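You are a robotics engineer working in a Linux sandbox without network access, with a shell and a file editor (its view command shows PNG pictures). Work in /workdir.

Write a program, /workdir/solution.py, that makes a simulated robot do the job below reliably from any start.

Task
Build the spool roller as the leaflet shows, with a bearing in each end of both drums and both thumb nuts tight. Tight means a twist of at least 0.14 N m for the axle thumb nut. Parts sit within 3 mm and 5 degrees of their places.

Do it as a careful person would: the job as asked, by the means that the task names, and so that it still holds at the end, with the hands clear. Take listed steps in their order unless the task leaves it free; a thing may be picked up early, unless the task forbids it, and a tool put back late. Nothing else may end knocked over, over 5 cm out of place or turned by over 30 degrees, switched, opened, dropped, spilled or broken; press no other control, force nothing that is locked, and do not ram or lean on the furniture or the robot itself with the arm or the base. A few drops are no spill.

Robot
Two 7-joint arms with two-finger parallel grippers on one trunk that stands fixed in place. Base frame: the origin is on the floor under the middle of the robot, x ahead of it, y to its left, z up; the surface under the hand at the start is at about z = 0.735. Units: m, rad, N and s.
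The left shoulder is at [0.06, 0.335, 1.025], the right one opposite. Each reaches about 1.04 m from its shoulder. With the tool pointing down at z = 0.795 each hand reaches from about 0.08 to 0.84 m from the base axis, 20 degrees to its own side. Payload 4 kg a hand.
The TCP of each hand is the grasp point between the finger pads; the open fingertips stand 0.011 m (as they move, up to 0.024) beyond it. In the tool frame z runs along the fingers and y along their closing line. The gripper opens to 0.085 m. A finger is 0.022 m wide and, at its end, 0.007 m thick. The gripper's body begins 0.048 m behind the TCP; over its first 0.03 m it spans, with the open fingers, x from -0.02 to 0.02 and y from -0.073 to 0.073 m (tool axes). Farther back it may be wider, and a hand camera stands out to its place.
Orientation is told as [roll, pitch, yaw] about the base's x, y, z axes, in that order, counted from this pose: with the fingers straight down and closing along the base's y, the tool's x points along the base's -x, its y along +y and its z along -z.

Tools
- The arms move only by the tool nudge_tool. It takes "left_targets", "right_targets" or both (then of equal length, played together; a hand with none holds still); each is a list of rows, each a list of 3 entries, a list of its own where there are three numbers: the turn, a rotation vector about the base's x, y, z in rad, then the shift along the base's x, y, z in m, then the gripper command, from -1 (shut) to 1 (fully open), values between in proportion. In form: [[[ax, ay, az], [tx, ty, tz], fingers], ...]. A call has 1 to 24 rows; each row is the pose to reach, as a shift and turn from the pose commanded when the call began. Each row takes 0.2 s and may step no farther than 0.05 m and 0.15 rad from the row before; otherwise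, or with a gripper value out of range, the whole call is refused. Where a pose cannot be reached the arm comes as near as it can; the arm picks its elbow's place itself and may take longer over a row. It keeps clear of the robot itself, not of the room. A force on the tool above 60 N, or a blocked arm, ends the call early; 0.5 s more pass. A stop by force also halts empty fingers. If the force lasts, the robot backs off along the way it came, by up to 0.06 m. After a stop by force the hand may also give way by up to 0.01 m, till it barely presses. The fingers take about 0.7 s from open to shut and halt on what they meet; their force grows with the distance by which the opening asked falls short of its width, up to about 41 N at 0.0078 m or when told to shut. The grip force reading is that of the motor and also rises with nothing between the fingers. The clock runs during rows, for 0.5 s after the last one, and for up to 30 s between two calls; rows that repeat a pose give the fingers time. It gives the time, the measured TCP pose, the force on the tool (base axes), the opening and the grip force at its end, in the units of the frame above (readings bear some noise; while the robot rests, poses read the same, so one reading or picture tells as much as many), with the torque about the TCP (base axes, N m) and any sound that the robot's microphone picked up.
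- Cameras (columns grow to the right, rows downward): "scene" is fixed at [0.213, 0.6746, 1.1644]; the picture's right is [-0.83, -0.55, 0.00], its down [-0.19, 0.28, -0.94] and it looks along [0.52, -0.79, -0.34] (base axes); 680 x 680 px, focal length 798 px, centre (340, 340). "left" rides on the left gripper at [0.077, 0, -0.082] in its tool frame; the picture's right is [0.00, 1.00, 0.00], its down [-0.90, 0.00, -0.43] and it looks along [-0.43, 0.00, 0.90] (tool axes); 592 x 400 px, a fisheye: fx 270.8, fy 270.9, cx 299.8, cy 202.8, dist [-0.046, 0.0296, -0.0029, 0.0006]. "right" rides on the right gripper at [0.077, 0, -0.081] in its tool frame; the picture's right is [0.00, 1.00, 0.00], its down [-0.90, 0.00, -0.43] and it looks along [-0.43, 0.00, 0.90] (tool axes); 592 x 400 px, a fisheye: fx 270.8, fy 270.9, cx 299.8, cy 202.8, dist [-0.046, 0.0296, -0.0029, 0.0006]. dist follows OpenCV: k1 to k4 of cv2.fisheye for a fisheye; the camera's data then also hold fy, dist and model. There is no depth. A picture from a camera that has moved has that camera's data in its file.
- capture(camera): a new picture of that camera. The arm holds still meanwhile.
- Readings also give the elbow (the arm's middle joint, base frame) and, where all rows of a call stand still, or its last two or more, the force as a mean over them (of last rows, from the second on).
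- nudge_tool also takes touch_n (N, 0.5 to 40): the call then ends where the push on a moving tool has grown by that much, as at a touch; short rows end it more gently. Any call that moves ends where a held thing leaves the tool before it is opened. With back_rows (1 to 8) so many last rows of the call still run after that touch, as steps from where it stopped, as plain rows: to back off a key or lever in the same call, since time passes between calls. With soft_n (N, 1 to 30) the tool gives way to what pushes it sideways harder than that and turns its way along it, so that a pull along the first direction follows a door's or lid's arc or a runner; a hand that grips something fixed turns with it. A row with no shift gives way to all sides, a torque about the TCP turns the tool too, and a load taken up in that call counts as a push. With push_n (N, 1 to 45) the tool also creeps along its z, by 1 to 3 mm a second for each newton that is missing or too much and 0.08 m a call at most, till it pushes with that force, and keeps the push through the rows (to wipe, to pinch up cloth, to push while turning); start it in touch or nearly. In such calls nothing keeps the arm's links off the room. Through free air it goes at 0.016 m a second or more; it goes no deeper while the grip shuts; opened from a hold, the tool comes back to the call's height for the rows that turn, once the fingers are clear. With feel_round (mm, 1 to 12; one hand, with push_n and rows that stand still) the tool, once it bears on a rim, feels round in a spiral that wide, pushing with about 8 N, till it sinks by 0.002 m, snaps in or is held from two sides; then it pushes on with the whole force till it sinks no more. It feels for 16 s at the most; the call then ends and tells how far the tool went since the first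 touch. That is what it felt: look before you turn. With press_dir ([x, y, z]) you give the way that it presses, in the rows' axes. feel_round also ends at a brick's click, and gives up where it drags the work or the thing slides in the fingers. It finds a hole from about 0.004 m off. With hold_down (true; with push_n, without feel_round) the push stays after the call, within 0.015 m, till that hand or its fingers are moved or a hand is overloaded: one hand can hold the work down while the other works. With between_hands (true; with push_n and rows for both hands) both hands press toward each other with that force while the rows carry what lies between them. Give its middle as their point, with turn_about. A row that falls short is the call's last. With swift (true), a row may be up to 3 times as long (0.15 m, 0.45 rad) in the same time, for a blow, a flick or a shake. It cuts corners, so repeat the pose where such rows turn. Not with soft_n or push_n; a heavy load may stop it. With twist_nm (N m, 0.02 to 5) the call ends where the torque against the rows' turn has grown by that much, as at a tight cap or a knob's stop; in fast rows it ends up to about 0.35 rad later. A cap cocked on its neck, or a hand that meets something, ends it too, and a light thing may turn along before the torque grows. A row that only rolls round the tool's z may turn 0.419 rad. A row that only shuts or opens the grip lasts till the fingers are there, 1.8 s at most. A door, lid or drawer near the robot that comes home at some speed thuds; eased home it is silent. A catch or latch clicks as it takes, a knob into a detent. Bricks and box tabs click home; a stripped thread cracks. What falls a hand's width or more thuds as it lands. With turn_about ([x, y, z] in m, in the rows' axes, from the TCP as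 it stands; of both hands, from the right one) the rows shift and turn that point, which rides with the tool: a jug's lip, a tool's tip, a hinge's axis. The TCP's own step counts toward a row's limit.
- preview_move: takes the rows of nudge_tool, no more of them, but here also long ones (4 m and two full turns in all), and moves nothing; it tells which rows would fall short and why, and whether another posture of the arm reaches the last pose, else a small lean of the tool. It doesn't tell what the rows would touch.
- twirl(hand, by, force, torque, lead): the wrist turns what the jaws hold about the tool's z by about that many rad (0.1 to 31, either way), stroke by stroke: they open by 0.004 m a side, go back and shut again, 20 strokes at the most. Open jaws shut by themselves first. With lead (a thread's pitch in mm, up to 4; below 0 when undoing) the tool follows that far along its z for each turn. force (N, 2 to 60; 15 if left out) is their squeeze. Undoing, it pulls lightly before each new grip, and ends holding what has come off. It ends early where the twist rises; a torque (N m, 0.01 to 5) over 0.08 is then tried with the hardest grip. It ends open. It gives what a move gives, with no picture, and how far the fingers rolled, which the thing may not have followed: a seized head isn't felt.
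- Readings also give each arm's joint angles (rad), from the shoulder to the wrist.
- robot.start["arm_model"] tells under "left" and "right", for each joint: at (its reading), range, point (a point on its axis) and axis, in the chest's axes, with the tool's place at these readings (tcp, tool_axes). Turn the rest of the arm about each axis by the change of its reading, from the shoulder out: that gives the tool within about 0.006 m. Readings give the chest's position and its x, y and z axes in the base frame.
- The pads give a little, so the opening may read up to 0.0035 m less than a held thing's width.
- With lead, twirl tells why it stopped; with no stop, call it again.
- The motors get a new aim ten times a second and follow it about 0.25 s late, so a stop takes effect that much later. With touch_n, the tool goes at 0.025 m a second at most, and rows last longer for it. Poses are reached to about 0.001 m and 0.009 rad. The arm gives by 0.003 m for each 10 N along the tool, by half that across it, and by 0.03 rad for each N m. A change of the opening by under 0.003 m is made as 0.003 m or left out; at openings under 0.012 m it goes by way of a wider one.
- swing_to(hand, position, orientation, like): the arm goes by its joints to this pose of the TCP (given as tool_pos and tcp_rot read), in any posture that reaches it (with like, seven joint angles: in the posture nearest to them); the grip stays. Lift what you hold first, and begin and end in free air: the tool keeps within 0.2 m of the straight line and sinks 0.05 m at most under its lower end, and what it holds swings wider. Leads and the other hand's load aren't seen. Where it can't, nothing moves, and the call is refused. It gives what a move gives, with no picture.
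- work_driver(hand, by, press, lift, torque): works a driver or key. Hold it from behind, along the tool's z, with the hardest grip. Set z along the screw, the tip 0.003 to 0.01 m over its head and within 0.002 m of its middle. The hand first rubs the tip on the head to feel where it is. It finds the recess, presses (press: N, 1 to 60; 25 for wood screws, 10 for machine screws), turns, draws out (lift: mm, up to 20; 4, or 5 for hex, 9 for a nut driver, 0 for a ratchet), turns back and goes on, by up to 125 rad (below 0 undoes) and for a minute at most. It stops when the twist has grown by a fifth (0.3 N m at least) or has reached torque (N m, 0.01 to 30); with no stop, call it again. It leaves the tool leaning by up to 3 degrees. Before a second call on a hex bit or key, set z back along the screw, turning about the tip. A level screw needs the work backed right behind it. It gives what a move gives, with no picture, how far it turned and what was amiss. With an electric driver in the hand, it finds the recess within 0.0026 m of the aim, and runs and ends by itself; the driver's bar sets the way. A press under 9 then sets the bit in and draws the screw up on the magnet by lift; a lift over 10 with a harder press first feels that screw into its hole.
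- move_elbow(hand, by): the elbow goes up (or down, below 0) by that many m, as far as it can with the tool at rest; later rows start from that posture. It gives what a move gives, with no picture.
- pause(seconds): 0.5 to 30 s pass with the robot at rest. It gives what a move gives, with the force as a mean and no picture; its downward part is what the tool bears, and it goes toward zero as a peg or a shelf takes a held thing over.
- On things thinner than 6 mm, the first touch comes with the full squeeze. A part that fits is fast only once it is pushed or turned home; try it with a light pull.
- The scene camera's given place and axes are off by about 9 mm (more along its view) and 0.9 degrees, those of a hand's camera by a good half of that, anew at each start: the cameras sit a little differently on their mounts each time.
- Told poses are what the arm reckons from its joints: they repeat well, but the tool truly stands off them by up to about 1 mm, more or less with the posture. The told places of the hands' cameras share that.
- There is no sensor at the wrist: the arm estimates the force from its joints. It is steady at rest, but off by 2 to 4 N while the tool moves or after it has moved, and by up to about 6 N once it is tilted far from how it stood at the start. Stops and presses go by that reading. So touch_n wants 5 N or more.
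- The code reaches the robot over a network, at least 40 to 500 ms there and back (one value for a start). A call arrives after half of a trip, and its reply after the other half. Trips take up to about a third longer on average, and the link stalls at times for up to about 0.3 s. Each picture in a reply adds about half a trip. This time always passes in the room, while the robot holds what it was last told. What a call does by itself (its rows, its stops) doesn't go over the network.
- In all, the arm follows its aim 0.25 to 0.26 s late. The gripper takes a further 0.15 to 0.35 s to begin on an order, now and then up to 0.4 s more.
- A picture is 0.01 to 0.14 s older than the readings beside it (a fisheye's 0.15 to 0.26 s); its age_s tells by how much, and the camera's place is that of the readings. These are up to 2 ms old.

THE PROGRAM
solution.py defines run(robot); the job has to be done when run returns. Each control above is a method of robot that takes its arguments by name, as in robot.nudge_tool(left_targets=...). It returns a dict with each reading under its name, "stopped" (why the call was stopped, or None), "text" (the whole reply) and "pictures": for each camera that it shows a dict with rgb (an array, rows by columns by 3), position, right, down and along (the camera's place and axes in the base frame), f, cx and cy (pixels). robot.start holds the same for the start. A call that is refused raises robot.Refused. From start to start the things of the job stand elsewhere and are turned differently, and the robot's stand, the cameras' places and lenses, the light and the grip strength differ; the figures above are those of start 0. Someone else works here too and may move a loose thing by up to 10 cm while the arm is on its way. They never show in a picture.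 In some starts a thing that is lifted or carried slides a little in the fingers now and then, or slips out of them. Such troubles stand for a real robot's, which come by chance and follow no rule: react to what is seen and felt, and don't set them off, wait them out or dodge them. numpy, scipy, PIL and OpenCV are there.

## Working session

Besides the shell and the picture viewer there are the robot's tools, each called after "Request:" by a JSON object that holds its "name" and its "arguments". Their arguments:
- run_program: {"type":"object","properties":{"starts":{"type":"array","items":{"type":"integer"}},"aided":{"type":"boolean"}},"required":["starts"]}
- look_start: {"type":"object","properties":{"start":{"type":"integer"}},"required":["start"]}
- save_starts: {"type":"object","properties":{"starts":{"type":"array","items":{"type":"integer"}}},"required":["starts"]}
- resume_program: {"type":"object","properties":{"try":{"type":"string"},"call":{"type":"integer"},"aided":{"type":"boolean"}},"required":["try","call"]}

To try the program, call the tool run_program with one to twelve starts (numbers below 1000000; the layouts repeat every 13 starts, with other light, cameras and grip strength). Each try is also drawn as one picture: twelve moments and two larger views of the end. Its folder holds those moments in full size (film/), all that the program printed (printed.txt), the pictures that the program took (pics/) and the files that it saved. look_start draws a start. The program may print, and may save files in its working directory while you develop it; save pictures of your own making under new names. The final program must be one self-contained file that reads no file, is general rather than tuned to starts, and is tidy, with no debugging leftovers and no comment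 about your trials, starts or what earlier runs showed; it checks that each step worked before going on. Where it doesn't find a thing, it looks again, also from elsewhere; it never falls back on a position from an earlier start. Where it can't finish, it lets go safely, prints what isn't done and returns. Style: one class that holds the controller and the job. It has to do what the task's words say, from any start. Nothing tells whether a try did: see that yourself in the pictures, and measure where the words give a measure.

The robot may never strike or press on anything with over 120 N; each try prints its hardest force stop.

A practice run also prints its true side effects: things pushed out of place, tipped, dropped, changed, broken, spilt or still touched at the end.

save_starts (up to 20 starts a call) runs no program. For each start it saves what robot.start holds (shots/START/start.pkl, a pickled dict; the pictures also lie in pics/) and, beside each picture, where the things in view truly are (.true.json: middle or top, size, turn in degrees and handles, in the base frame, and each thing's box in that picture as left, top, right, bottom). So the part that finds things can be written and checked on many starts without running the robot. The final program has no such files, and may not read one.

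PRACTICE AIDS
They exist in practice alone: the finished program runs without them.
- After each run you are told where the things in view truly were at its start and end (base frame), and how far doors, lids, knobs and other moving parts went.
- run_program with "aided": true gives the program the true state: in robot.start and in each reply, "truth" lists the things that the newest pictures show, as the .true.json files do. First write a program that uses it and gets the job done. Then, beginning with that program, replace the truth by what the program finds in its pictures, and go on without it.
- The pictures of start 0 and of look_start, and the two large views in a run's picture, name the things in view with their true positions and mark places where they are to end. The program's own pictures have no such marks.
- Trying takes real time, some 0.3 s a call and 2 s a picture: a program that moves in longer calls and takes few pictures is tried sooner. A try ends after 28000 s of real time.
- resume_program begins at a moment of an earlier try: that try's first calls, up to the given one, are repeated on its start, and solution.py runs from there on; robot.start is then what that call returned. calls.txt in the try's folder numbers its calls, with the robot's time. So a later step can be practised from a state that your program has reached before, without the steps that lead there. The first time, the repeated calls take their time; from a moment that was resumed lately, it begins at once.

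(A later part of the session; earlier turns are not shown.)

```bash
cd /workdir; ls; cat lib.py; cat geo.py; cat solution.py; ls runs
```

```text
__pycache__
d10.npy
geo.py
last.sh
lib.py
m1.py
mont.py
pics
runs
shots
show.py
solution.py
start0
summ.py
v
import numpy as np, pickle
from scipy.spatial.transform import Rotation as Rot
R0=np.diag([-1.,1,-1]); UP=np.array([0,0,1.])
def ori(az,tilt):
    a,t=np.radians([az,tilt]); d=np.array([np.cos(a),np.sin(a),0])
    x=np.cos(t)*d+np.sin(t)*UP; z=np.sin(t)*d-np.cos(t)*UP
    return np.column_stack([x,np.cross(z,x),z])
def rv(w): return Rot.from_rotvec(w).as_matrix()
def lg(R): return Rot.from_matrix(R).as_rotvec()
def G(w): return float(np.clip(w/0.0425-1,-1,1))
np.set_printoptions(suppress=True,precision=4,linewidth=200)
class X:
    def __init__(s,robot):
        s.r=robot; s.last=robot.start; s.log=[]
        s.g={h:(G(s.last[h+'_grip_width']) if s.last[h+'_finger_force']<10 else -1.) for h in('left','right')}
        s.cmd={h:s.pose(h) for h in ('left','right')}
    def pose(s,h):
        return np.array(s.last[h+'_tool_pos']), Rot.from_euler('xyz',s.last[h+'_tcp_rot']).as_matrix()@R0
    def rep(s,h,tag=''):
        L=s.last
        print(tag,h,'t',L['time'],'p',np.array(L[h+'_tool_pos']),'F',L[h+'_force'],'T',L[h+'_torque'],'w',L[h+'_grip_width'],'f',L[h+'_finger_force'],(L['stopped'] or '')[:90],
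              {k:v for k,v in L.items() if not k.startswith(('left','right','chest','stopped')) and k not in('text','time','stopped','truth','pictures')} or '')
    def path(s,h,poses,g=None,step=0.04,hold=0,quiet=False,rstep=0.14,**kw):
        p0,Ra=s.cmd[h]
        if g is not None: s.g[h]=g
        seq=[]; pa,Rb=p0,Ra
        for p,R in poses:
            p=np.array(p,float); d=p-pa; w=lg(R@Rb.T)
            n=int(max(1,np.ceil(np.linalg.norm(d)/step),np.ceil(np.linalg.norm(w)/rstep)))
            seq+=[(pa+d*(i+1)/n,rv(w*(i+1)/n)@Rb) for i in range(n)]
            pa,Rb=p,R
        seq+=[seq[-1]]*hold
        while seq:
            part,seq=seq[:20],seq[20:]
            p0,Ra=s.cmd[h]
            rows=[[list(lg(R@Ra.T)),list(p-p0),s.g[h]] for p,R in part]
            s.last=s.r.nudge_tool(**{h+'_targets':rows},**kw)
            if s.last['stopped'] or any(k in kw for k in('push_n','soft_n')):
                s.cmd[h]=s.pose(h); break
            s.cmd[h]=part[-1]
        p1,R1=s.pose(h)
        if not quiet: s.rep(h,'err %s %s'%(np.round((p1-pa)*1e3,1),np.round(lg(R1@Rb.T),3)))
    def go(s,h,p,R=None,**kw):
        s.path(h,[(p,s.cmd[h][1] if R is None else R)],**kw)
    def at(s,h,pt,R,off,**kw): s.go(h,np.array(pt)-R@np.array(off),R,**kw)
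    def grip(s,h,w):
        s.g[h]=G(w); s.last=s.r.nudge_tool(**{h+'_targets':[[[0,0,0],[0,0,0],s.g[h]]]}); s.rep(h,'grip')
    def cap(s,c,names=(),near=None):
        if c!='scene': s.last=s.r.pause(seconds=0.5)
        r=s.r.capture(camera=c); pic=r['pictures'][c]
        s.log.append(dict(cam=c,pic=pic,read={k:v for k,v in s.last.items() if k not in('pictures','text')},truth=r.get('truth')))
        for t in r.get('truth') or []:
            if any(n in t['name'] for n in names) or (near is not None and np.hypot(*(np.array(t['centre'][:2])-near[:2]))<0.065): print('   ',t['name'],t['centre'],t['yaw'],t['tilt'],t['foot_top_z'])
        return r
    def save(s): pickle.dump(s.log,open('log.pkl','wb'))
    def turn_round(s,h,p):
        sg=1 if h=='left' else -1
        p0=s.cmd[h][0]; p=np.array(p)
        s.path(h,[(p0+(p-p0)*k/4,ori(180+sg*40*k,0)) for k in range(1,5)])
import numpy as np, cv2, pickle, json
from scipy.spatial.transform import Rotation as Rot
from scipy.optimize import least_squares
from scipy import ndimage as ndi
np.set_printoptions(suppress=True,precision=4,linewidth=200)
class Cam:
    def __init__(s,pic,d=np.zeros(6)):
        s.pic=pic; s.rgb=pic['rgb']
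        R=np.column_stack([pic['right'],pic['down'],pic['along']]); u,_,vt=np.linalg.svd(R); R=u@vt
        s.p=np.array(pic['position'])+R@d[:3]; s.R=R@Rot.from_rotvec(d[3:]).as_matrix()
        s.f=np.array([pic['f'],pic.get('fy',pic['f'])]); s.c=np.array([pic['cx'],pic['cy']]); s.k=pic.get('dist')
    def proj(s,P):
        q=(np.asarray(P,float)-s.p)@s.R
        if s.k is None: return q[...,:2]/q[...,2:]*s.f+s.c
        r=np.hypot(q[...,0],q[...,1])+1e-12; t=np.arctan2(r,q[...,2]); t2=t*t; k=s.k
        return q[...,:2]*(t*(1+t2*(k[0]+t2*(k[1]+t2*(k[2]+t2*k[3]))))/r)[...,None]*s.f+s.c
    def ray(s,uv):
        m=(np.asarray(uv,float)-s.c)/s.f
        if s.k is None: d=np.concatenate([m,np.ones(m.shape[:-1]+(1,))],-1)
        else:
            r=np.hypot(m[...,0],m[...,1])+1e-12; t=r.copy(); k=s.k
            for _ in range(8):
                t2=t*t; t=r/(1+t2*(k[0]+t2*(k[1]+t2*(k[2]+t2*k[3]))))
            d=np.concatenate([m*(np.sin(t)/r)[...,None],np.cos(t)[...,None]],-1)
        return d@s.R.T
    def onz(s,uv,z):
        d=s.ray(uv); return s.p+d*((z-s.p[2])/d[...,2])[...,None]
    def ortho(s,c,z,hx,hy,res):
        xs=c[0]+np.arange(hx,-hx,-res); ys=c[1]+np.arange(hy,-hy,-res)
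        P=np.stack(np.broadcast_arrays(xs[:,None],ys[None,:],z),-1); uv=s.proj(P).astype(np.float32)
        return cv2.remap(s.rgb,uv[...,0],uv[...,1],cv2.INTER_CUBIC),xs,ys
import sys; sys.path.insert(0,'/workdir')
from lib import *
Z=lambda z:np.array([0,0,z])
def run(robot):
    x=X(robot); T={}
    def cap(h,names=('axle cheek',)):
        r=x.cap(h); T['all']=r['truth']
        for t in r['truth']:
            if t['name']=='axle cheek' or ('nut' in t['name'] and t['centre'][2]>0.8): print('   ',t['name'],t['centre'],t['yaw'],t['tilt'],t['foot_top_z'])
    h='right'
    def show(a):
        L=x.last; print(a,'t',L['time'],'yaw',L['right_tcp_rot'][2],'p',L['right_tool_pos'],'F',L['right_force'],'T',L['right_torque'],'LF',L['left_force'],'LT',L['left_torque'],'w',L['right_grip_width'],(L['stopped'] or '')[:70],[(k,L[k]) for k in L if not k.startswith(('left','right','chest','stopped')) and k not in('text','time','stopped','truth','pictures')])
    x.grip(h,0.045); cap(h)
    x.go(h,[0.6645,-0.032,0.866],ori(105,0)); show('open')
    x.grip(h,0); show('shut'); cap(h)
    for k in range(14):
        p,R=x.cmd[h]; x.go(h,p,R@rv([0,0,0.04]),quiet=True); show(k)
        if k%4==3: cap(h)
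    cap(h)
    x.grip(h,0.045); show('open'); cap(h)
    x.save()
002_start10
003_start10
005_start10
006_start10
007_start10
008_start10
009_start10
010_start10
011_start10
```

```bash
cd /workdir; cat m1.py; cat summ.py; cat show.py; cat mont.py; cat last.sh; ls shots shots/0 shots/0/pics; cat shots/0/pics/000_scene.true.json | head -80
```

```text
from geo import *
from PIL import Image
L=[l for l in pickle.load(open('runs/003_start10/log.pkl','rb')) if l['cam']=='left']
def loadpic(b):
    d=json.load(open(b+'.json')); d['rgb']=np.array(Image.open(b+'.png').convert('RGB')); return d
pics=[l['pic'] for l in L[:5]]+[loadpic('runs/002_start10/pics/%03d_left'%i) for i in (2,4,10,12)]
B=np.array([[.635,.155,.760],[.655,.215,.760],[.635,-.115,.76],[.655,-.175,.76]])
def ring(c,b):
    im,xs,ys=c.ortho(b,b[2],0.022,0.022,0.0002); f=im.astype(float)
    red=(f[...,0]-np.maximum(f[...,1],f[...,2]))/(f[...,0]+10)
    m=(red>0.35)
    if m.sum()<1000: return None
    m=ndi.binary_fill_holes(m); lab,n=ndi.label(m); k=np.argmax(np.bincount(lab.ravel())[1:])+1
    i,j=np.nonzero(lab==k); r=np.sqrt(len(i)/np.pi)*0.2
    inner=np.sqrt(((lab==k)&~(red>0.35)).sum()/np.pi)*0.2
    if not 8<r<11: return None
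    return np.array([xs[0]-i.mean()*0.0002,ys[0]-j.mean()*0.0002,b[2]]),r,inner
d=np.zeros(6)
for it in range(3):
    obs=[]
    for i,p in enumerate(pics):
        c=Cam(p,d)
        for b in B:
            r=ring(c,b)
            if r: obs.append((i,b,c.proj(r[0])));  (it==2) and print(i,(r[0]-b)*1e3,r[1:])
    s=least_squares(lambda d:np.concatenate([Cam(pics[i],d).proj(b)-uv for i,b,uv in obs]),d,loss='soft_l1',f_scale=.5); d=s.x
    print(d,np.abs(s.fun).mean())
np.save('d10.npy',d)
ims=[Cam(pics[1],d).ortho([.666,.02],.753,.03,.085,.000125)[0],Cam(pics[7],d).ortho([.666,.02],.753,.03,.085,.000125)[0],Cam(loadpic('runs/002_start10/pics/016_left'),d).ortho([.786,.02],.762,.03,.085,.000125)[0]]
for im in ims:
    for k in range(0,im.shape[0],80): im[k,::4]=(255,255,255)
    for k in range(40,im.shape[1],80): im[::4,k]=(255,255,255)
Image.fromarray(np.vstack(ims)).save('v/a.png')
import json,pickle,sys,glob
import numpy as np
for s in sorted(map(int,[p.split('/')[1] for p in glob.glob('shots/*')])):
    th={}
    for c in ['scene','left','right']:
        for t in json.load(open(f'shots/{s}/pics/000_{c}.true.json'))['things']:
            th[(t['name'],tuple(t['centre']))]=t
    st=pickle.load(open(f'shots/{s}/start.pkl','rb'))
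    print('--- start',s, st['left_tool_pos'],st['right_tool_pos'], st['pictures']['scene']['position'])
    for k in sorted(th):
        t=th[k]; print('  ',t['name'],t['centre'],t['size'],'yaw',t['yaw'],'tilt',t['tilt'],t['foot_top_z'])
import sys,pickle
from PIL import Image,ImageDraw
# show.py run cols scale box idx...
L=pickle.load(open(sys.argv[1]+'/log.pkl','rb')); cols,sc=int(sys.argv[2]),float(sys.argv[3]); box=sys.argv[4]
idx=[]
for a in sys.argv[5:]:
    if ':' in a:
        i,j=a.split(':'); idx+=list(range(len(L)))[int(i or 0):int(j) if j else None]
    else: idx.append(int(a)%len(L))
ims=[]
for i in idx:
    im=Image.fromarray(L[i]['pic']['rgb'])
    if box!='-' and L[i]['cam']!='scene': im=im.crop(tuple(map(int,box.split(','))))
    elif box!='-':
        b=list(map(int,box.split(','))); im=im.resize((b[2]-b[0],b[3]-b[1]))
    im=im.resize((int(im.width*sc),int(im.height*sc)),Image.BICUBIC); ImageDraw.Draw(im).text((3,3),f"{i} {L[i]['cam']} {L[i].get('tag','')}",fill=(255,255,0)); ims.append(im)
w=max(i.width for i in ims);h=max(i.height for i in ims)
W=Image.new('RGB',(w*cols,h*((len(ims)+cols-1)//cols)))
for k,i in enumerate(ims): W.paste(i,((k%cols)*w,(k//cols)*h))
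W.save('v/a.png'); print(len(L))
import sys
from PIL import Image
# usage: mont.py out cols scale [x0,y0,x1,y1|-] files...
out,cols,sc,box=sys.argv[1],int(sys.argv[2]),float(sys.argv[3]),sys.argv[4]
ims=[Image.open(f).convert('RGB') for f in sys.argv[5:]]
if box!='-': ims=[i.crop(tuple(map(int,box.split(',')))) for i in ims]
ims=[i.resize((int(i.width*sc),int(i.height*sc)),Image.BICUBIC) for i in ims]
w=max(i.width for i in ims);h=max(i.height for i in ims)
W=Image.new('RGB',(w*cols,h*((len(ims)+cols-1)//cols)))
for k,i in enumerate(ims): W.paste(i,((k%cols)*w,(k//cols)*h))
W.save(out)
D=$(ls -d runs/* | tail -1); echo $D; grep -v "board" $D/printed.txt | cut -c1-${2:-190} | tail -n ${1:-60}; tail -1 $D/calls.txt; date
shots:
0
1
10
11
12
13
1304
14
17
19
2
20
3
4
5
6
7
8
9

shots/0:
pics
start.pkl

shots/0/pics:
000_left.json
000_left.png
000_left.true.json
000_right.json
000_right.png
000_right.true.json
000_scene.json
000_scene.png
000_scene.true.json
{"time_s": 0.0, "things": [{"name": "drum bearing", "centre": [0.635, 0.155, 0.756], "size": [0.022, 0.022, 0.007], "yaw": -90.0, "tilt": 0, "foot_top_z": [0.753, 0.76], "box": [272, 516, 296, 535]}, {"name": "roller drum", "centre": [0.652, 0.312, 0.783], "size": [0.036, 0.036, 0.074], "yaw": 20.0, "tilt": 0, "foot_top_z": [0.746, 0.82], "box": [115, 528, 170, 635]}, {"name": "drum bearing", "centre": [0.655, 0.215, 0.756], "size": [0.022, 0.022, 0.007], "yaw": -90.0, "tilt": 0, "foot_top_z": [0.753, 0.76], "box": [213, 540, 238, 560]}, {"name": "drum bearing", "centre": [0.635, -0.115, 0.756], "size": [0.022, 0.022, 0.007], "yaw": -90.0, "tilt": 0, "foot_top_z": [0.753, 0.76], "box": [412, 417, 430, 430]}, {"name": "roller drum", "centre": [0.782, -0.252, 0.783], "size": [0.036, 0.036, 0.074], "yaw": 103.0, "tilt": 0,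 "foot_top_z": [0.746, 0.82], "box": [363, 320, 389, 377]}, {"name": "drum bearing", "centre": [0.655, -0.175, 0.756], "size": [0.022, 0.022, 0.007], "yaw": -90.0, "tilt": 0, "foot_top_z": [0.753, 0.76], "box": [421, 397, 438, 409]}, {"name": "loose cheek", "centre": [0.786, 0.02, 0.758], "size": [0.146, 0.038, 0.007], "yaw": -90.0, "tilt": 0, "foot_top_z": [0.755, 0.762], "box": [207, 410, 301, 464]}, {"name": "axle thumb nut", "centre": [0.593, 0.132, 0.753], "size": [0.025, 0.025, 0.014], "yaw": 152.0, "tilt": 0, "foot_top_z": [0.746, 0.76], "box": [321, 518, 349, 542]}, {"name": "axle thumb nut", "centre": [0.546, -0.079, 0.747], "size": [0.025, 0.025, 0.014], "yaw": -108.0, "tilt": 61, "foot_top_z": [0.73, 0.763], "box": [467, 449, 488, 473]}, {"name": "axle cheek", "centre": [0.666, 0.02, 0.794], "size": [0.146, 0.038, 0.096], "yaw": -90.0, "tilt": 0, "foot_top_z": [0.746, 0.842], "box": [293, 372, 385, 503]}]}
```

View /workdir/start0/pics/000_scene.png

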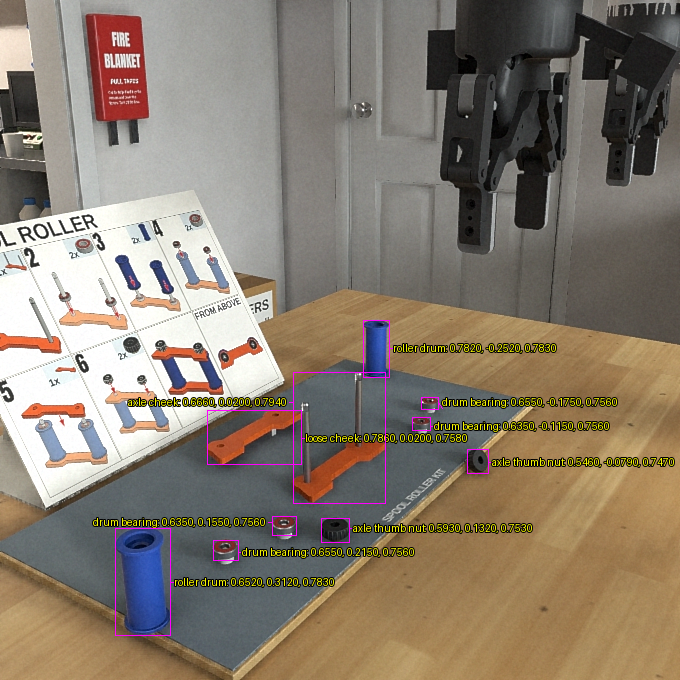

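```bash
cd /workdir; python summ.py | grep -v -e bearing | cut -c1-170 | head -130; python - <<'E'
import pickle
st=pickle.load(open('shots/0/start.pkl','rb'))
for k,v in st.items():
    if k not in('pictures','text'): print(k,v)
print({k:(v if k!='rgb' else v.shape) for k,v in st['pictures']['left'].items()})
E
```

```text
--- start 0 [0.4268, 0.1723, 1.0647] [0.431, -0.1584, 1.0669] [0.213  0.6746 1.1644]
   axle cheek [0.666, 0.02, 0.794] [0.146, 0.038, 0.096] yaw -90.0 tilt 0 [0.746, 0.842]
   axle thumb nut [0.546, -0.079, 0.747] [0.025, 0.025, 0.014] yaw -108.0 tilt 61 [0.73, 0.763]
   axle thumb nut [0.593, 0.132, 0.753] [0.025, 0.025, 0.014] yaw 152.0 tilt 0 [0.746, 0.76]
   loose cheek [0.786, 0.02, 0.758] [0.146, 0.038, 0.007] yaw -90.0 tilt 0 [0.755, 0.762]
   roller drum [0.652, 0.312, 0.783] [0.036, 0.036, 0.074] yaw 20.0 tilt 0 [0.746, 0.82]
   roller drum [0.782, -0.252, 0.783] [0.036, 0.036, 0.074] yaw 103.0 tilt 0 [0.746, 0.82]
--- start 1 [0.4818, 0.2515, 1.0282] [0.4375, -0.1409, 1.0485] [ 0.2742 -0.6589  1.1786]
   axle cheek [0.666, 0.02, 0.794] [0.146, 0.038, 0.096] yaw -90.0 tilt 0 [0.746, 0.842]
   axle thumb nut [0.546, 0.097, 0.746] [0.025, 0.025, 0.014] yaw 113.0 tilt 51 [0.729, 0.764]
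   axle thumb nut [0.591, -0.098, 0.753] [0.025, 0.025, 0.014] yaw -4.0 tilt 0 [0.746, 0.76]
   loose cheek [0.786, 0.02, 0.758] [0.146, 0.038, 0.007] yaw -90.0 tilt 0 [0.755, 0.762]
   roller drum [0.706, -0.254, 0.783] [0.036, 0.036, 0.074] yaw -140.0 tilt 0 [0.746, 0.82]
   roller drum [0.713, 0.207, 0.783] [0.036, 0.036, 0.074] yaw -113.0 tilt 0 [0.746, 0.82]
   spool roller kit board [0.705, 0.02, 0.746] [0.6, 0.3, 0.022] yaw -90.0 tilt 0 [0.735, 0.757]
--- start 2 [0.5059, 0.1992, 1.0236] [0.4411, -0.1291, 1.0522] [ 0.3498 -0.7106  1.1116]
   axle cheek [0.666, 0.02, 0.794] [0.146, 0.038, 0.096] yaw -90.0 tilt 0 [0.746, 0.842]
   axle thumb nut [0.547, -0.037, 0.746] [0.025, 0.025, 0.014] yaw 120.0 tilt 55 [0.728, 0.765]
   axle thumb nut [0.674, 0.161, 0.753] [0.025, 0.025, 0.014] yaw 25.0 tilt 0 [0.746, 0.76]
   loose cheek [0.786, 0.02, 0.758] [0.146, 0.038, 0.007] yaw -90.0 tilt 0 [0.755, 0.762]
   roller drum [0.648, -0.244, 0.783] [0.036, 0.036, 0.074] yaw 167.0 tilt 0 [0.746, 0.82]
   roller drum [0.702, 0.287, 0.783] [0.036, 0.036, 0.074] yaw -9.0 tilt 0 [0.746, 0.82]
   spool roller kit board [0.705, 0.02, 0.746] [0.6, 0.3, 0.022] yaw -90.0 tilt 0 [0.735, 0.757]
--- start 3 [0.4852, 0.2438, 1.0633] [0.5176, -0.1658, 1.0002] [ 0.4638 -0.7281  1.0506]
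   axle cheek [0.666, 0.02, 0.794] [0.146, 0.038, 0.096] yaw -90.0 tilt 0 [0.746, 0.842]
   axle thumb nut [0.547, 0.131, 0.746] [0.025, 0.025, 0.014] yaw -82.0 tilt 57 [0.73, 0.763]
   axle thumb nut [0.578, -0.107, 0.753] [0.025, 0.025, 0.014] yaw 141.0 tilt 0 [0.746, 0.76]
   loose cheek [0.786, 0.02, 0.758] [0.146, 0.038, 0.007] yaw -90.0 tilt 0 [0.755, 0.762]
   roller drum [0.696, 0.287, 0.783] [0.036, 0.036, 0.074] yaw 135.0 tilt 0 [0.746, 0.82]
   roller drum [0.776, -0.23, 0.783] [0.036, 0.036, 0.074] yaw 25.0 tilt 0 [0.746, 0.82]
   spool roller kit board [0.705, 0.02, 0.746] [0.6, 0.3, 0.022] yaw -90.0 tilt 0 [0.735, 0.757]
--- start 4 [0.5219, 0.1532, 0.9965] [0.4483, -0.3073, 1.0611] [1.4958 0.7688 1.1808]
   axle cheek [0.734, -0.07, 0.794] [0.146, 0.038, 0.096] yaw 90.0 tilt 0 [0.746, 0.842]
   axle thumb nut [0.69, 0.052, 0.753] [0.025, 0.025, 0.014] yaw 90.0 tilt 0 [0.746, 0.76]
   axle thumb nut [0.842, -0.205, 0.753] [0.025, 0.025, 0.014] yaw -102.0 tilt 0 [0.746, 0.76]
   leaflet [0.44, -0.07, 0.868] [0.41, 0.193, 0.265] yaw 90.0 tilt 0 [0.735, 1.0]
   loose cheek [0.614, -0.07, 0.758] [0.146, 0.038, 0.007] yaw 90.0 tilt 0 [0.755, 0.762]
   roller drum [0.59, -0.293, 0.783] [0.036, 0.036, 0.074] yaw -139.0 tilt 0 [0.746, 0.82]
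   roller drum [0.62, 0.125, 0.783] [0.036, 0.036, 0.074] yaw -31.0 tilt 0 [0.746, 0.82]
   spool roller kit board [0.695, -0.07, 0.746] [0.6, 0.3, 0.022] yaw 90.0 tilt 0 [0.735, 0.757]
--- start 5 [0.4227, 0.1814, 1.0948] [0.4202, -0.187, 1.0868] [ 0.4287 -0.6935  1.2028]
   axle cheek [0.666, 0.02, 0.794] [0.146, 0.038, 0.096] yaw -90.0 tilt 0 [0.746, 0.842]
   axle thumb nut [0.562, -0.103, 0.753] [0.025, 0.025, 0.014] yaw -90.0 tilt 0 [0.746, 0.76]
   axle thumb nut [0.582, 0.114, 0.753] [0.025, 0.025, 0.014] yaw -73.0 tilt 0 [0.746, 0.76]
   loose cheek [0.786, 0.02, 0.758] [0.146, 0.038, 0.007] yaw -90.0 tilt 0 [0.755, 0.762]
   roller drum [0.577, 0.248, 0.783] [0.036, 0.036, 0.074] yaw -91.0 tilt 0 [0.746, 0.82]
   roller drum [0.773, -0.237, 0.783] [0.036, 0.036, 0.074] yaw 52.0 tilt 0 [0.746, 0.82]
--- start 6 [0.4335, 0.1532, 1.0884] [0.4418, -0.1273, 1.0803] [ 0.2505 -0.655   1.1784]
   axle cheek [0.666, 0.02, 0.794] [0.146, 0.038, 0.096] yaw -90.0 tilt 0 [0.746, 0.842]
   axle thumb nut [0.524, -0.05, 0.742] [0.025, 0.025, 0.014] yaw -164.0 tilt 180 [0.735, 0.749]
   axle thumb nut [0.578, 0.142, 0.753] [0.025, 0.025, 0.014] yaw -110.0 tilt 0 [0.746, 0.76]
   loose cheek [0.786, 0.02, 0.758] [0.146, 0.038, 0.007] yaw -90.0 tilt 0 [0.755, 0.762]
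   roller drum [0.65, -0.239, 0.783] [0.036, 0.036, 0.074] yaw 69.0 tilt 0 [0.746, 0.82]
   roller drum [0.801, 0.174, 0.783] [0.036, 0.036, 0.074] yaw 90.0 tilt 0 [0.746, 0.82]
--- start 7 [0.4979, 0.2164, 1.0613] [0.4407, -0.1304, 1.078] [0.5295 0.7684 1.0628]
   axle cheek [0.666, 0.02, 0.794] [0.146, 0.038, 0.096] yaw -90.0 tilt 0 [0.746, 0.842]
   axle thumb nut [0.541, -0.069, 0.747] [0.025, 0.025, 0.014] yaw 100.0 tilt 90 [0.732, 0.762]
   axle thumb nut [0.687, 0.134, 0.753] [0.025, 0.025, 0.014] yaw -78.0 tilt 0 [0.746, 0.76]
   loose cheek [0.786, 0.02, 0.758] [0.146, 0.038, 0.007] yaw -90.0 tilt 0 [0.755, 0.762]
   roller drum [0.652, -0.247, 0.783] [0.036, 0.036, 0.074] yaw -118.0 tilt 0 [0.746, 0.82]
   roller drum [0.785, 0.256, 0.783] [0.036, 0.036, 0.074] yaw 130.0 tilt 0 [0.746, 0.82]
   spool roller kit board [0.705, 0.02, 0.746] [0.6, 0.3, 0.022] yaw -90.0 tilt 0 [0.735, 0.757]
--- start 8 [0.4165, 0.1954, 1.0833] [0.439, -0.1344, 1.0784] [0.2704 0.7076 1.0678]
   axle cheek [0.666, 0.02, 0.794] [0.146, 0.038, 0.096] yaw -90.0 tilt 0 [0.746, 0.842]
   axle thumb nut [0.547, -0.132, 0.747] [0.025, 0.025, 0.014] yaw -47.0 tilt 55 [0.729, 0.765]
   axle thumb nut [0.591, 0.183, 0.753] [0.025, 0.025, 0.014] yaw 126.0 tilt 0 [0.746, 0.76]
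   loose cheek [0.786, 0.02, 0.758] [0.146, 0.038, 0.007] yaw -90.0 tilt 0 [0.755, 0.762]
   roller drum [0.678, 0.309, 0.783] [0.036, 0.036, 0.074] yaw 53.0 tilt 0 [0.746, 0.82]
   roller drum [0.694, -0.241, 0.783] [0.036, 0.036, 0.074] yaw -65.0 tilt 0 [0.746, 0.82]
--- start 9 [0.4826, 0.2497, 0.9984] [0.4866, -0.2425, 1.0373] [0.449  0.6723 1.2352]
   axle cheek [0.666, 0.02, 0.794] [0.146, 0.038, 0.096] yaw -90.0 tilt 0 [0.746, 0.842]
   axle thumb nut [0.528, 0.144, 0.742] [0.025, 0.025, 0.014] yaw -133.0 tilt 180 [0.735, 0.749]
   axle thumb nut [0.594, -0.079, 0.753] [0.025, 0.025, 0.014] yaw -159.0 tilt 0 [0.746, 0.76]
   loose cheek [0.786, 0.02, 0.758] [0.146, 0.038, 0.007] yaw -90.0 tilt 0 [0.755, 0.762]
   roller drum [0.75, -0.224, 0.783] [0.036, 0.036, 0.074] yaw -111.0 tilt 0 [0.746, 0.82]
   roller drum [0.779, 0.176, 0.783] [0.036, 0.036, 0.074] yaw 75.0 tilt 0 [0.746, 0.82]
   spool roller kit board [0.705, 0.02, 0.746] [0.6, 0.3, 0.022] yaw -90.0 tilt 0 [0.735, 0.757]
--- start 10 [0.4934, 0.2281, 1.0436] [0.4226, -0.1824, 1.0766] [ 0.1485 -0.5463  1.0848]
   axle cheek [0.666, 0.02, 0.794] [0.146, 0.038, 0.096] yaw -90.0 tilt 0 [0.746, 0.842]
   axle thumb nut [0.584, -0.108, 0.753] [0.025, 0.025, 0.014] yaw 162.0 tilt 0 [0.746, 0.76]
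   axle thumb nut [0.736, 0.125, 0.753] [0.025, 0.025, 0.014] yaw 102.0 tilt 0 [0.746, 0.76]
   loose cheek [0.786, 0.02, 0.758] [0.146, 0.038, 0.007] yaw -90.0 tilt 0 [0.755, 0.762]
   roller drum [0.682, -0.231, 0.783] [0.036, 0.036, 0.074] yaw -74.0 tilt 0 [0.746, 0.82]
   roller drum [0.723, 0.305, 0.783] [0.036, 0.036, 0.074] yaw -168.0 tilt 0 [0.746, 0.82]
   spool roller kit board [0.705, 0.02, 0.746] [0.6, 0.3, 0.022] yaw -90.0 tilt 0 [0.735, 0.757]
--- start 11 [0.4308, 0.1606, 1.0992] [0.4268, -0.1715, 1.0595] [ 0.3758 -0.7198  1.0988]
   axle cheek [0.616, -0.03, 0.794] [0.146, 0.038, 0.096] yaw -90.0 tilt 0 [0.746, 0.842]
   axle thumb nut [0.537, 0.017, 0.753] [0.025, 0.025, 0.014] yaw -125.0 tilt 0 [0.746, 0.76]
   axle thumb nut [0.673, -0.066, 0.753] [0.025, 0.025, 0.014] yaw -27.0 tilt 0 [0.746, 0.76]
   loose cheek [0.736, -0.03, 0.758] [0.146, 0.038, 0.007] yaw -90.0 tilt 0 [0.755, 0.762]
   roller drum [0.712, 0.248, 0.783] [0.036, 0.036, 0.074] yaw -8.0 tilt 0 [0.746, 0.82]
   roller drum [0.753, -0.202, 0.783] [0.036, 0.036, 0.074] yaw -67.0 tilt 0 [0.746, 0.82]
   spool roller kit board [0.655, -0.03, 0.746] [0.6, 0.3, 0.022] yaw -90.0 tilt 0 [0.735, 0.757]
--- start 12 [0.5086, 0.1911, 1.0506] [0.4176, -0.1929, 1.0929] [0.4768 0.7371 1.0848]
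   axle cheek [0.666, 0.02, 0.794] [0.146, 0.038, 0.096] yaw -90.0 tilt 0 [0.746, 0.842]
   axle thumb nut [0.575, 0.184, 0.753] [0.025, 0.025, 0.014] yaw -144.0 tilt 0 [0.746, 0.76]
   axle thumb nut [0.596, -0.049, 0.753] [0.025, 0.025, 0.014] yaw -39.0 tilt 0 [0.746, 0.76]
   loose cheek [0.786, 0.02, 0.758] [0.146, 0.038, 0.007] yaw -90.0 tilt 0 [0.755, 0.762]
   roller drum [0.602, -0.26, 0.783] [0.036, 0.036, 0.074] yaw -59.0 tilt 0 [0.746, 0.82]
   roller drum [0.814, 0.18, 0.783] [0.036, 0.036, 0.074] yaw 11.0 tilt 0 [0.746, 0.82]
   spool roller kit board [0.705, 0.02, 0.746] [0.6, 0.3, 0.022] yaw -90.0 tilt 0 [0.735, 0.757]
--- start 13 [0.4062, 0.2149, 1.094] [0.4276, -0.1688, 1.0964] [0.3684 0.7346 1.2129]
   axle thumb nut [0.546, -0.079, 0.747] [0.025, 0.025, 0.014] yaw -108.0 tilt 61 [0.73, 0.763]
   axle thumb nut [0.593, 0.132, 0.753] [0.025, 0.025, 0.014] yaw 152.0 tilt 0 [0.746, 0.76]
   loose cheek [0.786, 0.02, 0.758] [0.146, 0.038, 0.007] yaw -90.0 tilt 0 [0.755, 0.762]
   roller drum [0.652, 0.312, 0.783] [0.036, 0.036, 0.074] yaw 20.0 tilt 0 [0.746, 0.82]
   roller drum [0.782, -0.252, 0.783] [0.036, 0.036, 0.074] yaw 103.0 tilt 0 [0.746, 0.82]
--- start 14 [0.4983, 0.2173, 1.0256] [0.4314, -0.1578, 1.0853] [ 0.4222 -0.7608  1.0979]
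   axle cheek [0.666, 0.02, 0.794] [0.146, 0.038, 0.096] yaw -90.0 tilt 0 [0.746, 0.842]
   axle thumb nut [0.546, 0.097, 0.746] [0.025, 0.025, 0.014] yaw 113.0 tilt 51 [0.729, 0.764]
   axle thumb nut [0.591, -0.098, 0.753] [0.025, 0.025, 0.014] yaw -4.0 tilt 0 [0.746, 0.76]
   loose cheek [0.786, 0.02, 0.758] [0.146, 0.038, 0.007] yaw -90.0 tilt 0 [0.755, 0.762]
   roller drum [0.706, -0.254, 0.783] [0.036, 0.036, 0.074] yaw -140.0 tilt 0 [0.746, 0.82]
   roller drum [0.713, 0.207, 0.783] [0.036, 0.036, 0.074] yaw -113.0 tilt 0 [0.746, 0.82]
   spool roller kit board [0.705, 0.02, 0.746] [0.6, 0.3, 0.022] yaw -90.0 tilt 0 [0.735, 0.757]
--- start 17 [0.5026, 0.207, 1.026] [0.4533, -0.2999, 1.0738] [ 1.203  -0.6863  1.2161]
   axle cheek [0.734, -0.07, 0.794] [0.146, 0.038, 0.096] yaw 90.0 tilt 0 [0.746, 0.842]
   axle thumb nut [0.69, 0.052, 0.753] [0.025, 0.025, 0.014] yaw 90.0 tilt 0 [0.746, 0.76]
   axle thumb nut [0.842, -0.205, 0.753] [0.025, 0.025, 0.014] yaw -102.0 tilt 0 [0.746, 0.76]
   leaflet [0.44, -0.07, 0.868] [0.41, 0.193, 0.265] yaw 90.0 tilt 0 [0.735, 1.0]
   loose cheek [0.614, -0.07, 0.758] [0.146, 0.038, 0.007] yaw 90.0 tilt 0 [0.755, 0.762]
   roller drum [0.59, -0.293, 0.783] [0.036, 0.036, 0.074] yaw -139.0 tilt 0 [0.746, 0.82]
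   roller drum [0.62, 0.125, 0.783] [0.036, 0.036, 0.074] yaw -31.0 tilt 0 [0.746, 0.82]
   spool roller kit board [0.695, -0.07, 0.746] [0.6, 0.3, 0.022] yaw 90.0 tilt 0 [0.735, 0.757]
--- start 19 [0.5092, 0.1904, 1.0072] [0.4994, -0.2141, 1.0121] [0.1228 0.5568 1.081 ]
   axle cheek [0.666, 0.02, 0.794] [0.146, 0.038, 0.096] yaw -90.0 tilt 0 [0.746, 0.842]
   axle thumb nut [0.524, -0.05, 0.742] [0.025, 0.025, 0.014] yaw -164.0 tilt 180 [0.735, 0.749]
   axle thumb nut [0.578, 0.142, 0.753] [0.025, 0.025, 0.014] yaw -110.0 tilt 0 [0.746, 0.76]
   loose cheek [0.786, 0.02, 0.758] [0.146, 0.038, 0.007] yaw -90.0 tilt 0 [0.755, 0.762]
   roller drum [0.65, -0.239, 0.783] [0.036, 0.036, 0.074] yaw 69.0 tilt 0 [0.746, 0.82]
stopped None
time 0.0
left_tool_pos [0.4268, 0.1723, 1.0647]
left_tcp_rot [0.0, 0.0, 0.0]
left_force [0.0, 0.0, 0.0]
left_torque [0.0, 0.0, 0.0]
left_grip_width 0.0852
left_finger_force 0.1
left_joint angles [-0.024, 0.264, -0.562, 1.534, 0.141, 1.384, 2.594]
left_elbow [0.1659, 0.3391, 1.4321]
right_tool_pos [0.431, -0.1584, 1.0669]
right_tcp_rot [0.003, -0.001, -0.007]
right_force [0.0, 0.0, 0.0]
right_torque [0.0, 0.0, 0.0]
right_grip_width 0.0852
right_finger_force 0.0
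right_joint angles [-0.113, 0.318, -0.747, 1.499, 0.215, 1.403, 2.491]
right_elbow [0.1859, -0.3509, 1.426]
chest position [0.0001, -0.0, 1.0248]
chest axes [[1.0, 0.0, 0.0], [0.0, 1.0, 0.0], [0.0, 0.0, 1.0]]
arm_model {'left': {'at': [-0.02496, 0.26389, -0.56217, 1.53449, 0.1419, 1.38387, 2.59373], 'range': [[-3.05433, 3.05433], [-2.19911, 2.19911], [-3.05433, 3.05433], [0.03491, 2.53073], [-3.05433, 3.05433], [-2.04204, 2.04204], [-3.05433, 3.05433]], 'point': [[0.06, 0.33, -0.1284], [0.0599, 0.3354, 0.0], [0.1146, 0.3431, 0.2031], [0.1663, 0.339, 0.4071], [0.338, 0.2268, 0.3693], [0.4267, 0.1725, 0.3496], [0.4267, 0.1723, 0.1822]], 'axis': [[0.0, 0.0, -1.0], [-0.0249, 0.9997, 0.0], [0.2608, 0.0065, 0.9654], [0.4933, 0.8587, -0.139], [0.8388, -0.5119, -0.1856], [0.5209, 0.8536, 0.0], [0.0002, -0.0001, -1.0]], 'slides': [False, False, False, False, False, False, False], 'tcp': [0.4267, 0.1723, 0.0401], 'tool_axes': [[-1.0, 0.0001, -0.0002], [0.0001, 1.0, -0.0001], [0.0002, -0.0001, -1.0]]}, 'right': {'at': [-0.11292, 0.31852, -0.747, 1.49976, 0.21537, 1.40359, 2.49006], 'range': [[-3.05433, 3.05433], [-2.19911, 2.19911], [-3.05433, 3.05433], [0.03491, 2.53073], [-3.05433, 3.05433], [-2.04204, 2.04204], [-3.05433, 3.05433]], 'point': [[0.06, -0.33, -0.1284], [0.0594, -0.3353, 0.0], [0.1241, -0.3491, 0.1998], [0.186, -0.3514, 0.401], [0.347, -0.2228, 0.3686], [0.4304, -0.1599, 0.3514], [0.4308, -0.159, 0.184]], 'axis': [[0.0, 0.0, 1.0], [0.1127, 0.9936, 0.0], [-0.3112, 0.0353, -0.9497], [-0.5585, 0.8018, 0.2128], [-0.7891, -0.5926, 0.1619], [-0.6002, 0.7998, 0.0019], [-0.0025, -0.0043, 1.0]], 'slides': [False, False, False, False, False, False, False], 'tcp': [0.4311, -0.1584, 0.0419], 'tool_axes': [[-1.0, 0.0078, -0.0025], [0.0078, 1.0, 0.0043], [0.0025, 0.0043, -1.0]]}}
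{'position': array([0.3493, 0.1722, 1.1465]), 'right': array([ 1.4e-03,  1.0e+00, -4.0e-04]), 'down': array([ 0.9022, -0.0011,  0.4313]), 'along': array([ 0.4313, -0.001 , -0.9022]), 'f': 270.8, 'cx': 299.8, 'cy': 202.8, 'fy': 270.9, 'dist': array([-0.046 ,  0.0296, -0.0029,  0.0006]), 'model': 'fisheye', 'age_s': 0.233, 'rgb': (400, 592, 3)}
```

```bash
cd /workdir; for r in 003 005 006 007 008 009 010 011; do python - <<E
import pickle
L=pickle.load(open('runs/${r}_start10/log.pkl','rb'))
print('$r',len(L),[l['cam'][0] for l in L])
E
done; python show.py runs/003_start10 3 0.9 - 0:9; cp v/a.png v/b.png; python show.py runs/005_start10 3 0.9 - 0:12
```

```text
003 11 ['l', 's', 'l', 'l', 'l', 'l', 'l', 'l', 'l', 's', 'l']
005 25 ['l', 'l', 'l', 'l', 'l', 'l', 'l', 'l', 'l', 'l', 'l', 'l', 's', 'l', 'l', 'l', 'l', 'l', 'l', 'l', 'l', 's', 'l', 'l', 's']
006 34 ['l', 'l', 'l', 'l', 'l', 'r', 'r', 'r', 'r', 'r', 'l', 'l', 'l', 'r', 'r', 'r', 'l', 'l', 'l', 'l', 'l', 'r', 'r', 'r', 'r', 'r', 's', 'l', 'l', 'l', 's', 'l', 'l', 'l']
007 8 ['r', 'r', 'r', 'l', 'l', 'l', 'l', 's']
008 13 ['l', 'l', 'l', 'l', 'l', 'r', 'r', 'r', 'r', 'r', 'r', 's', 'r']
009 6 ['r', 'r', 'r', 'r', 'r', 'r']
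010 11 ['l', 'l', 'l', 's', 'r', 'r', 'r', 'r', 'r', 'r', 's']
011 7 ['r', 'r', 'r', 'r', 'r', 'r', 'r']
11
25
```

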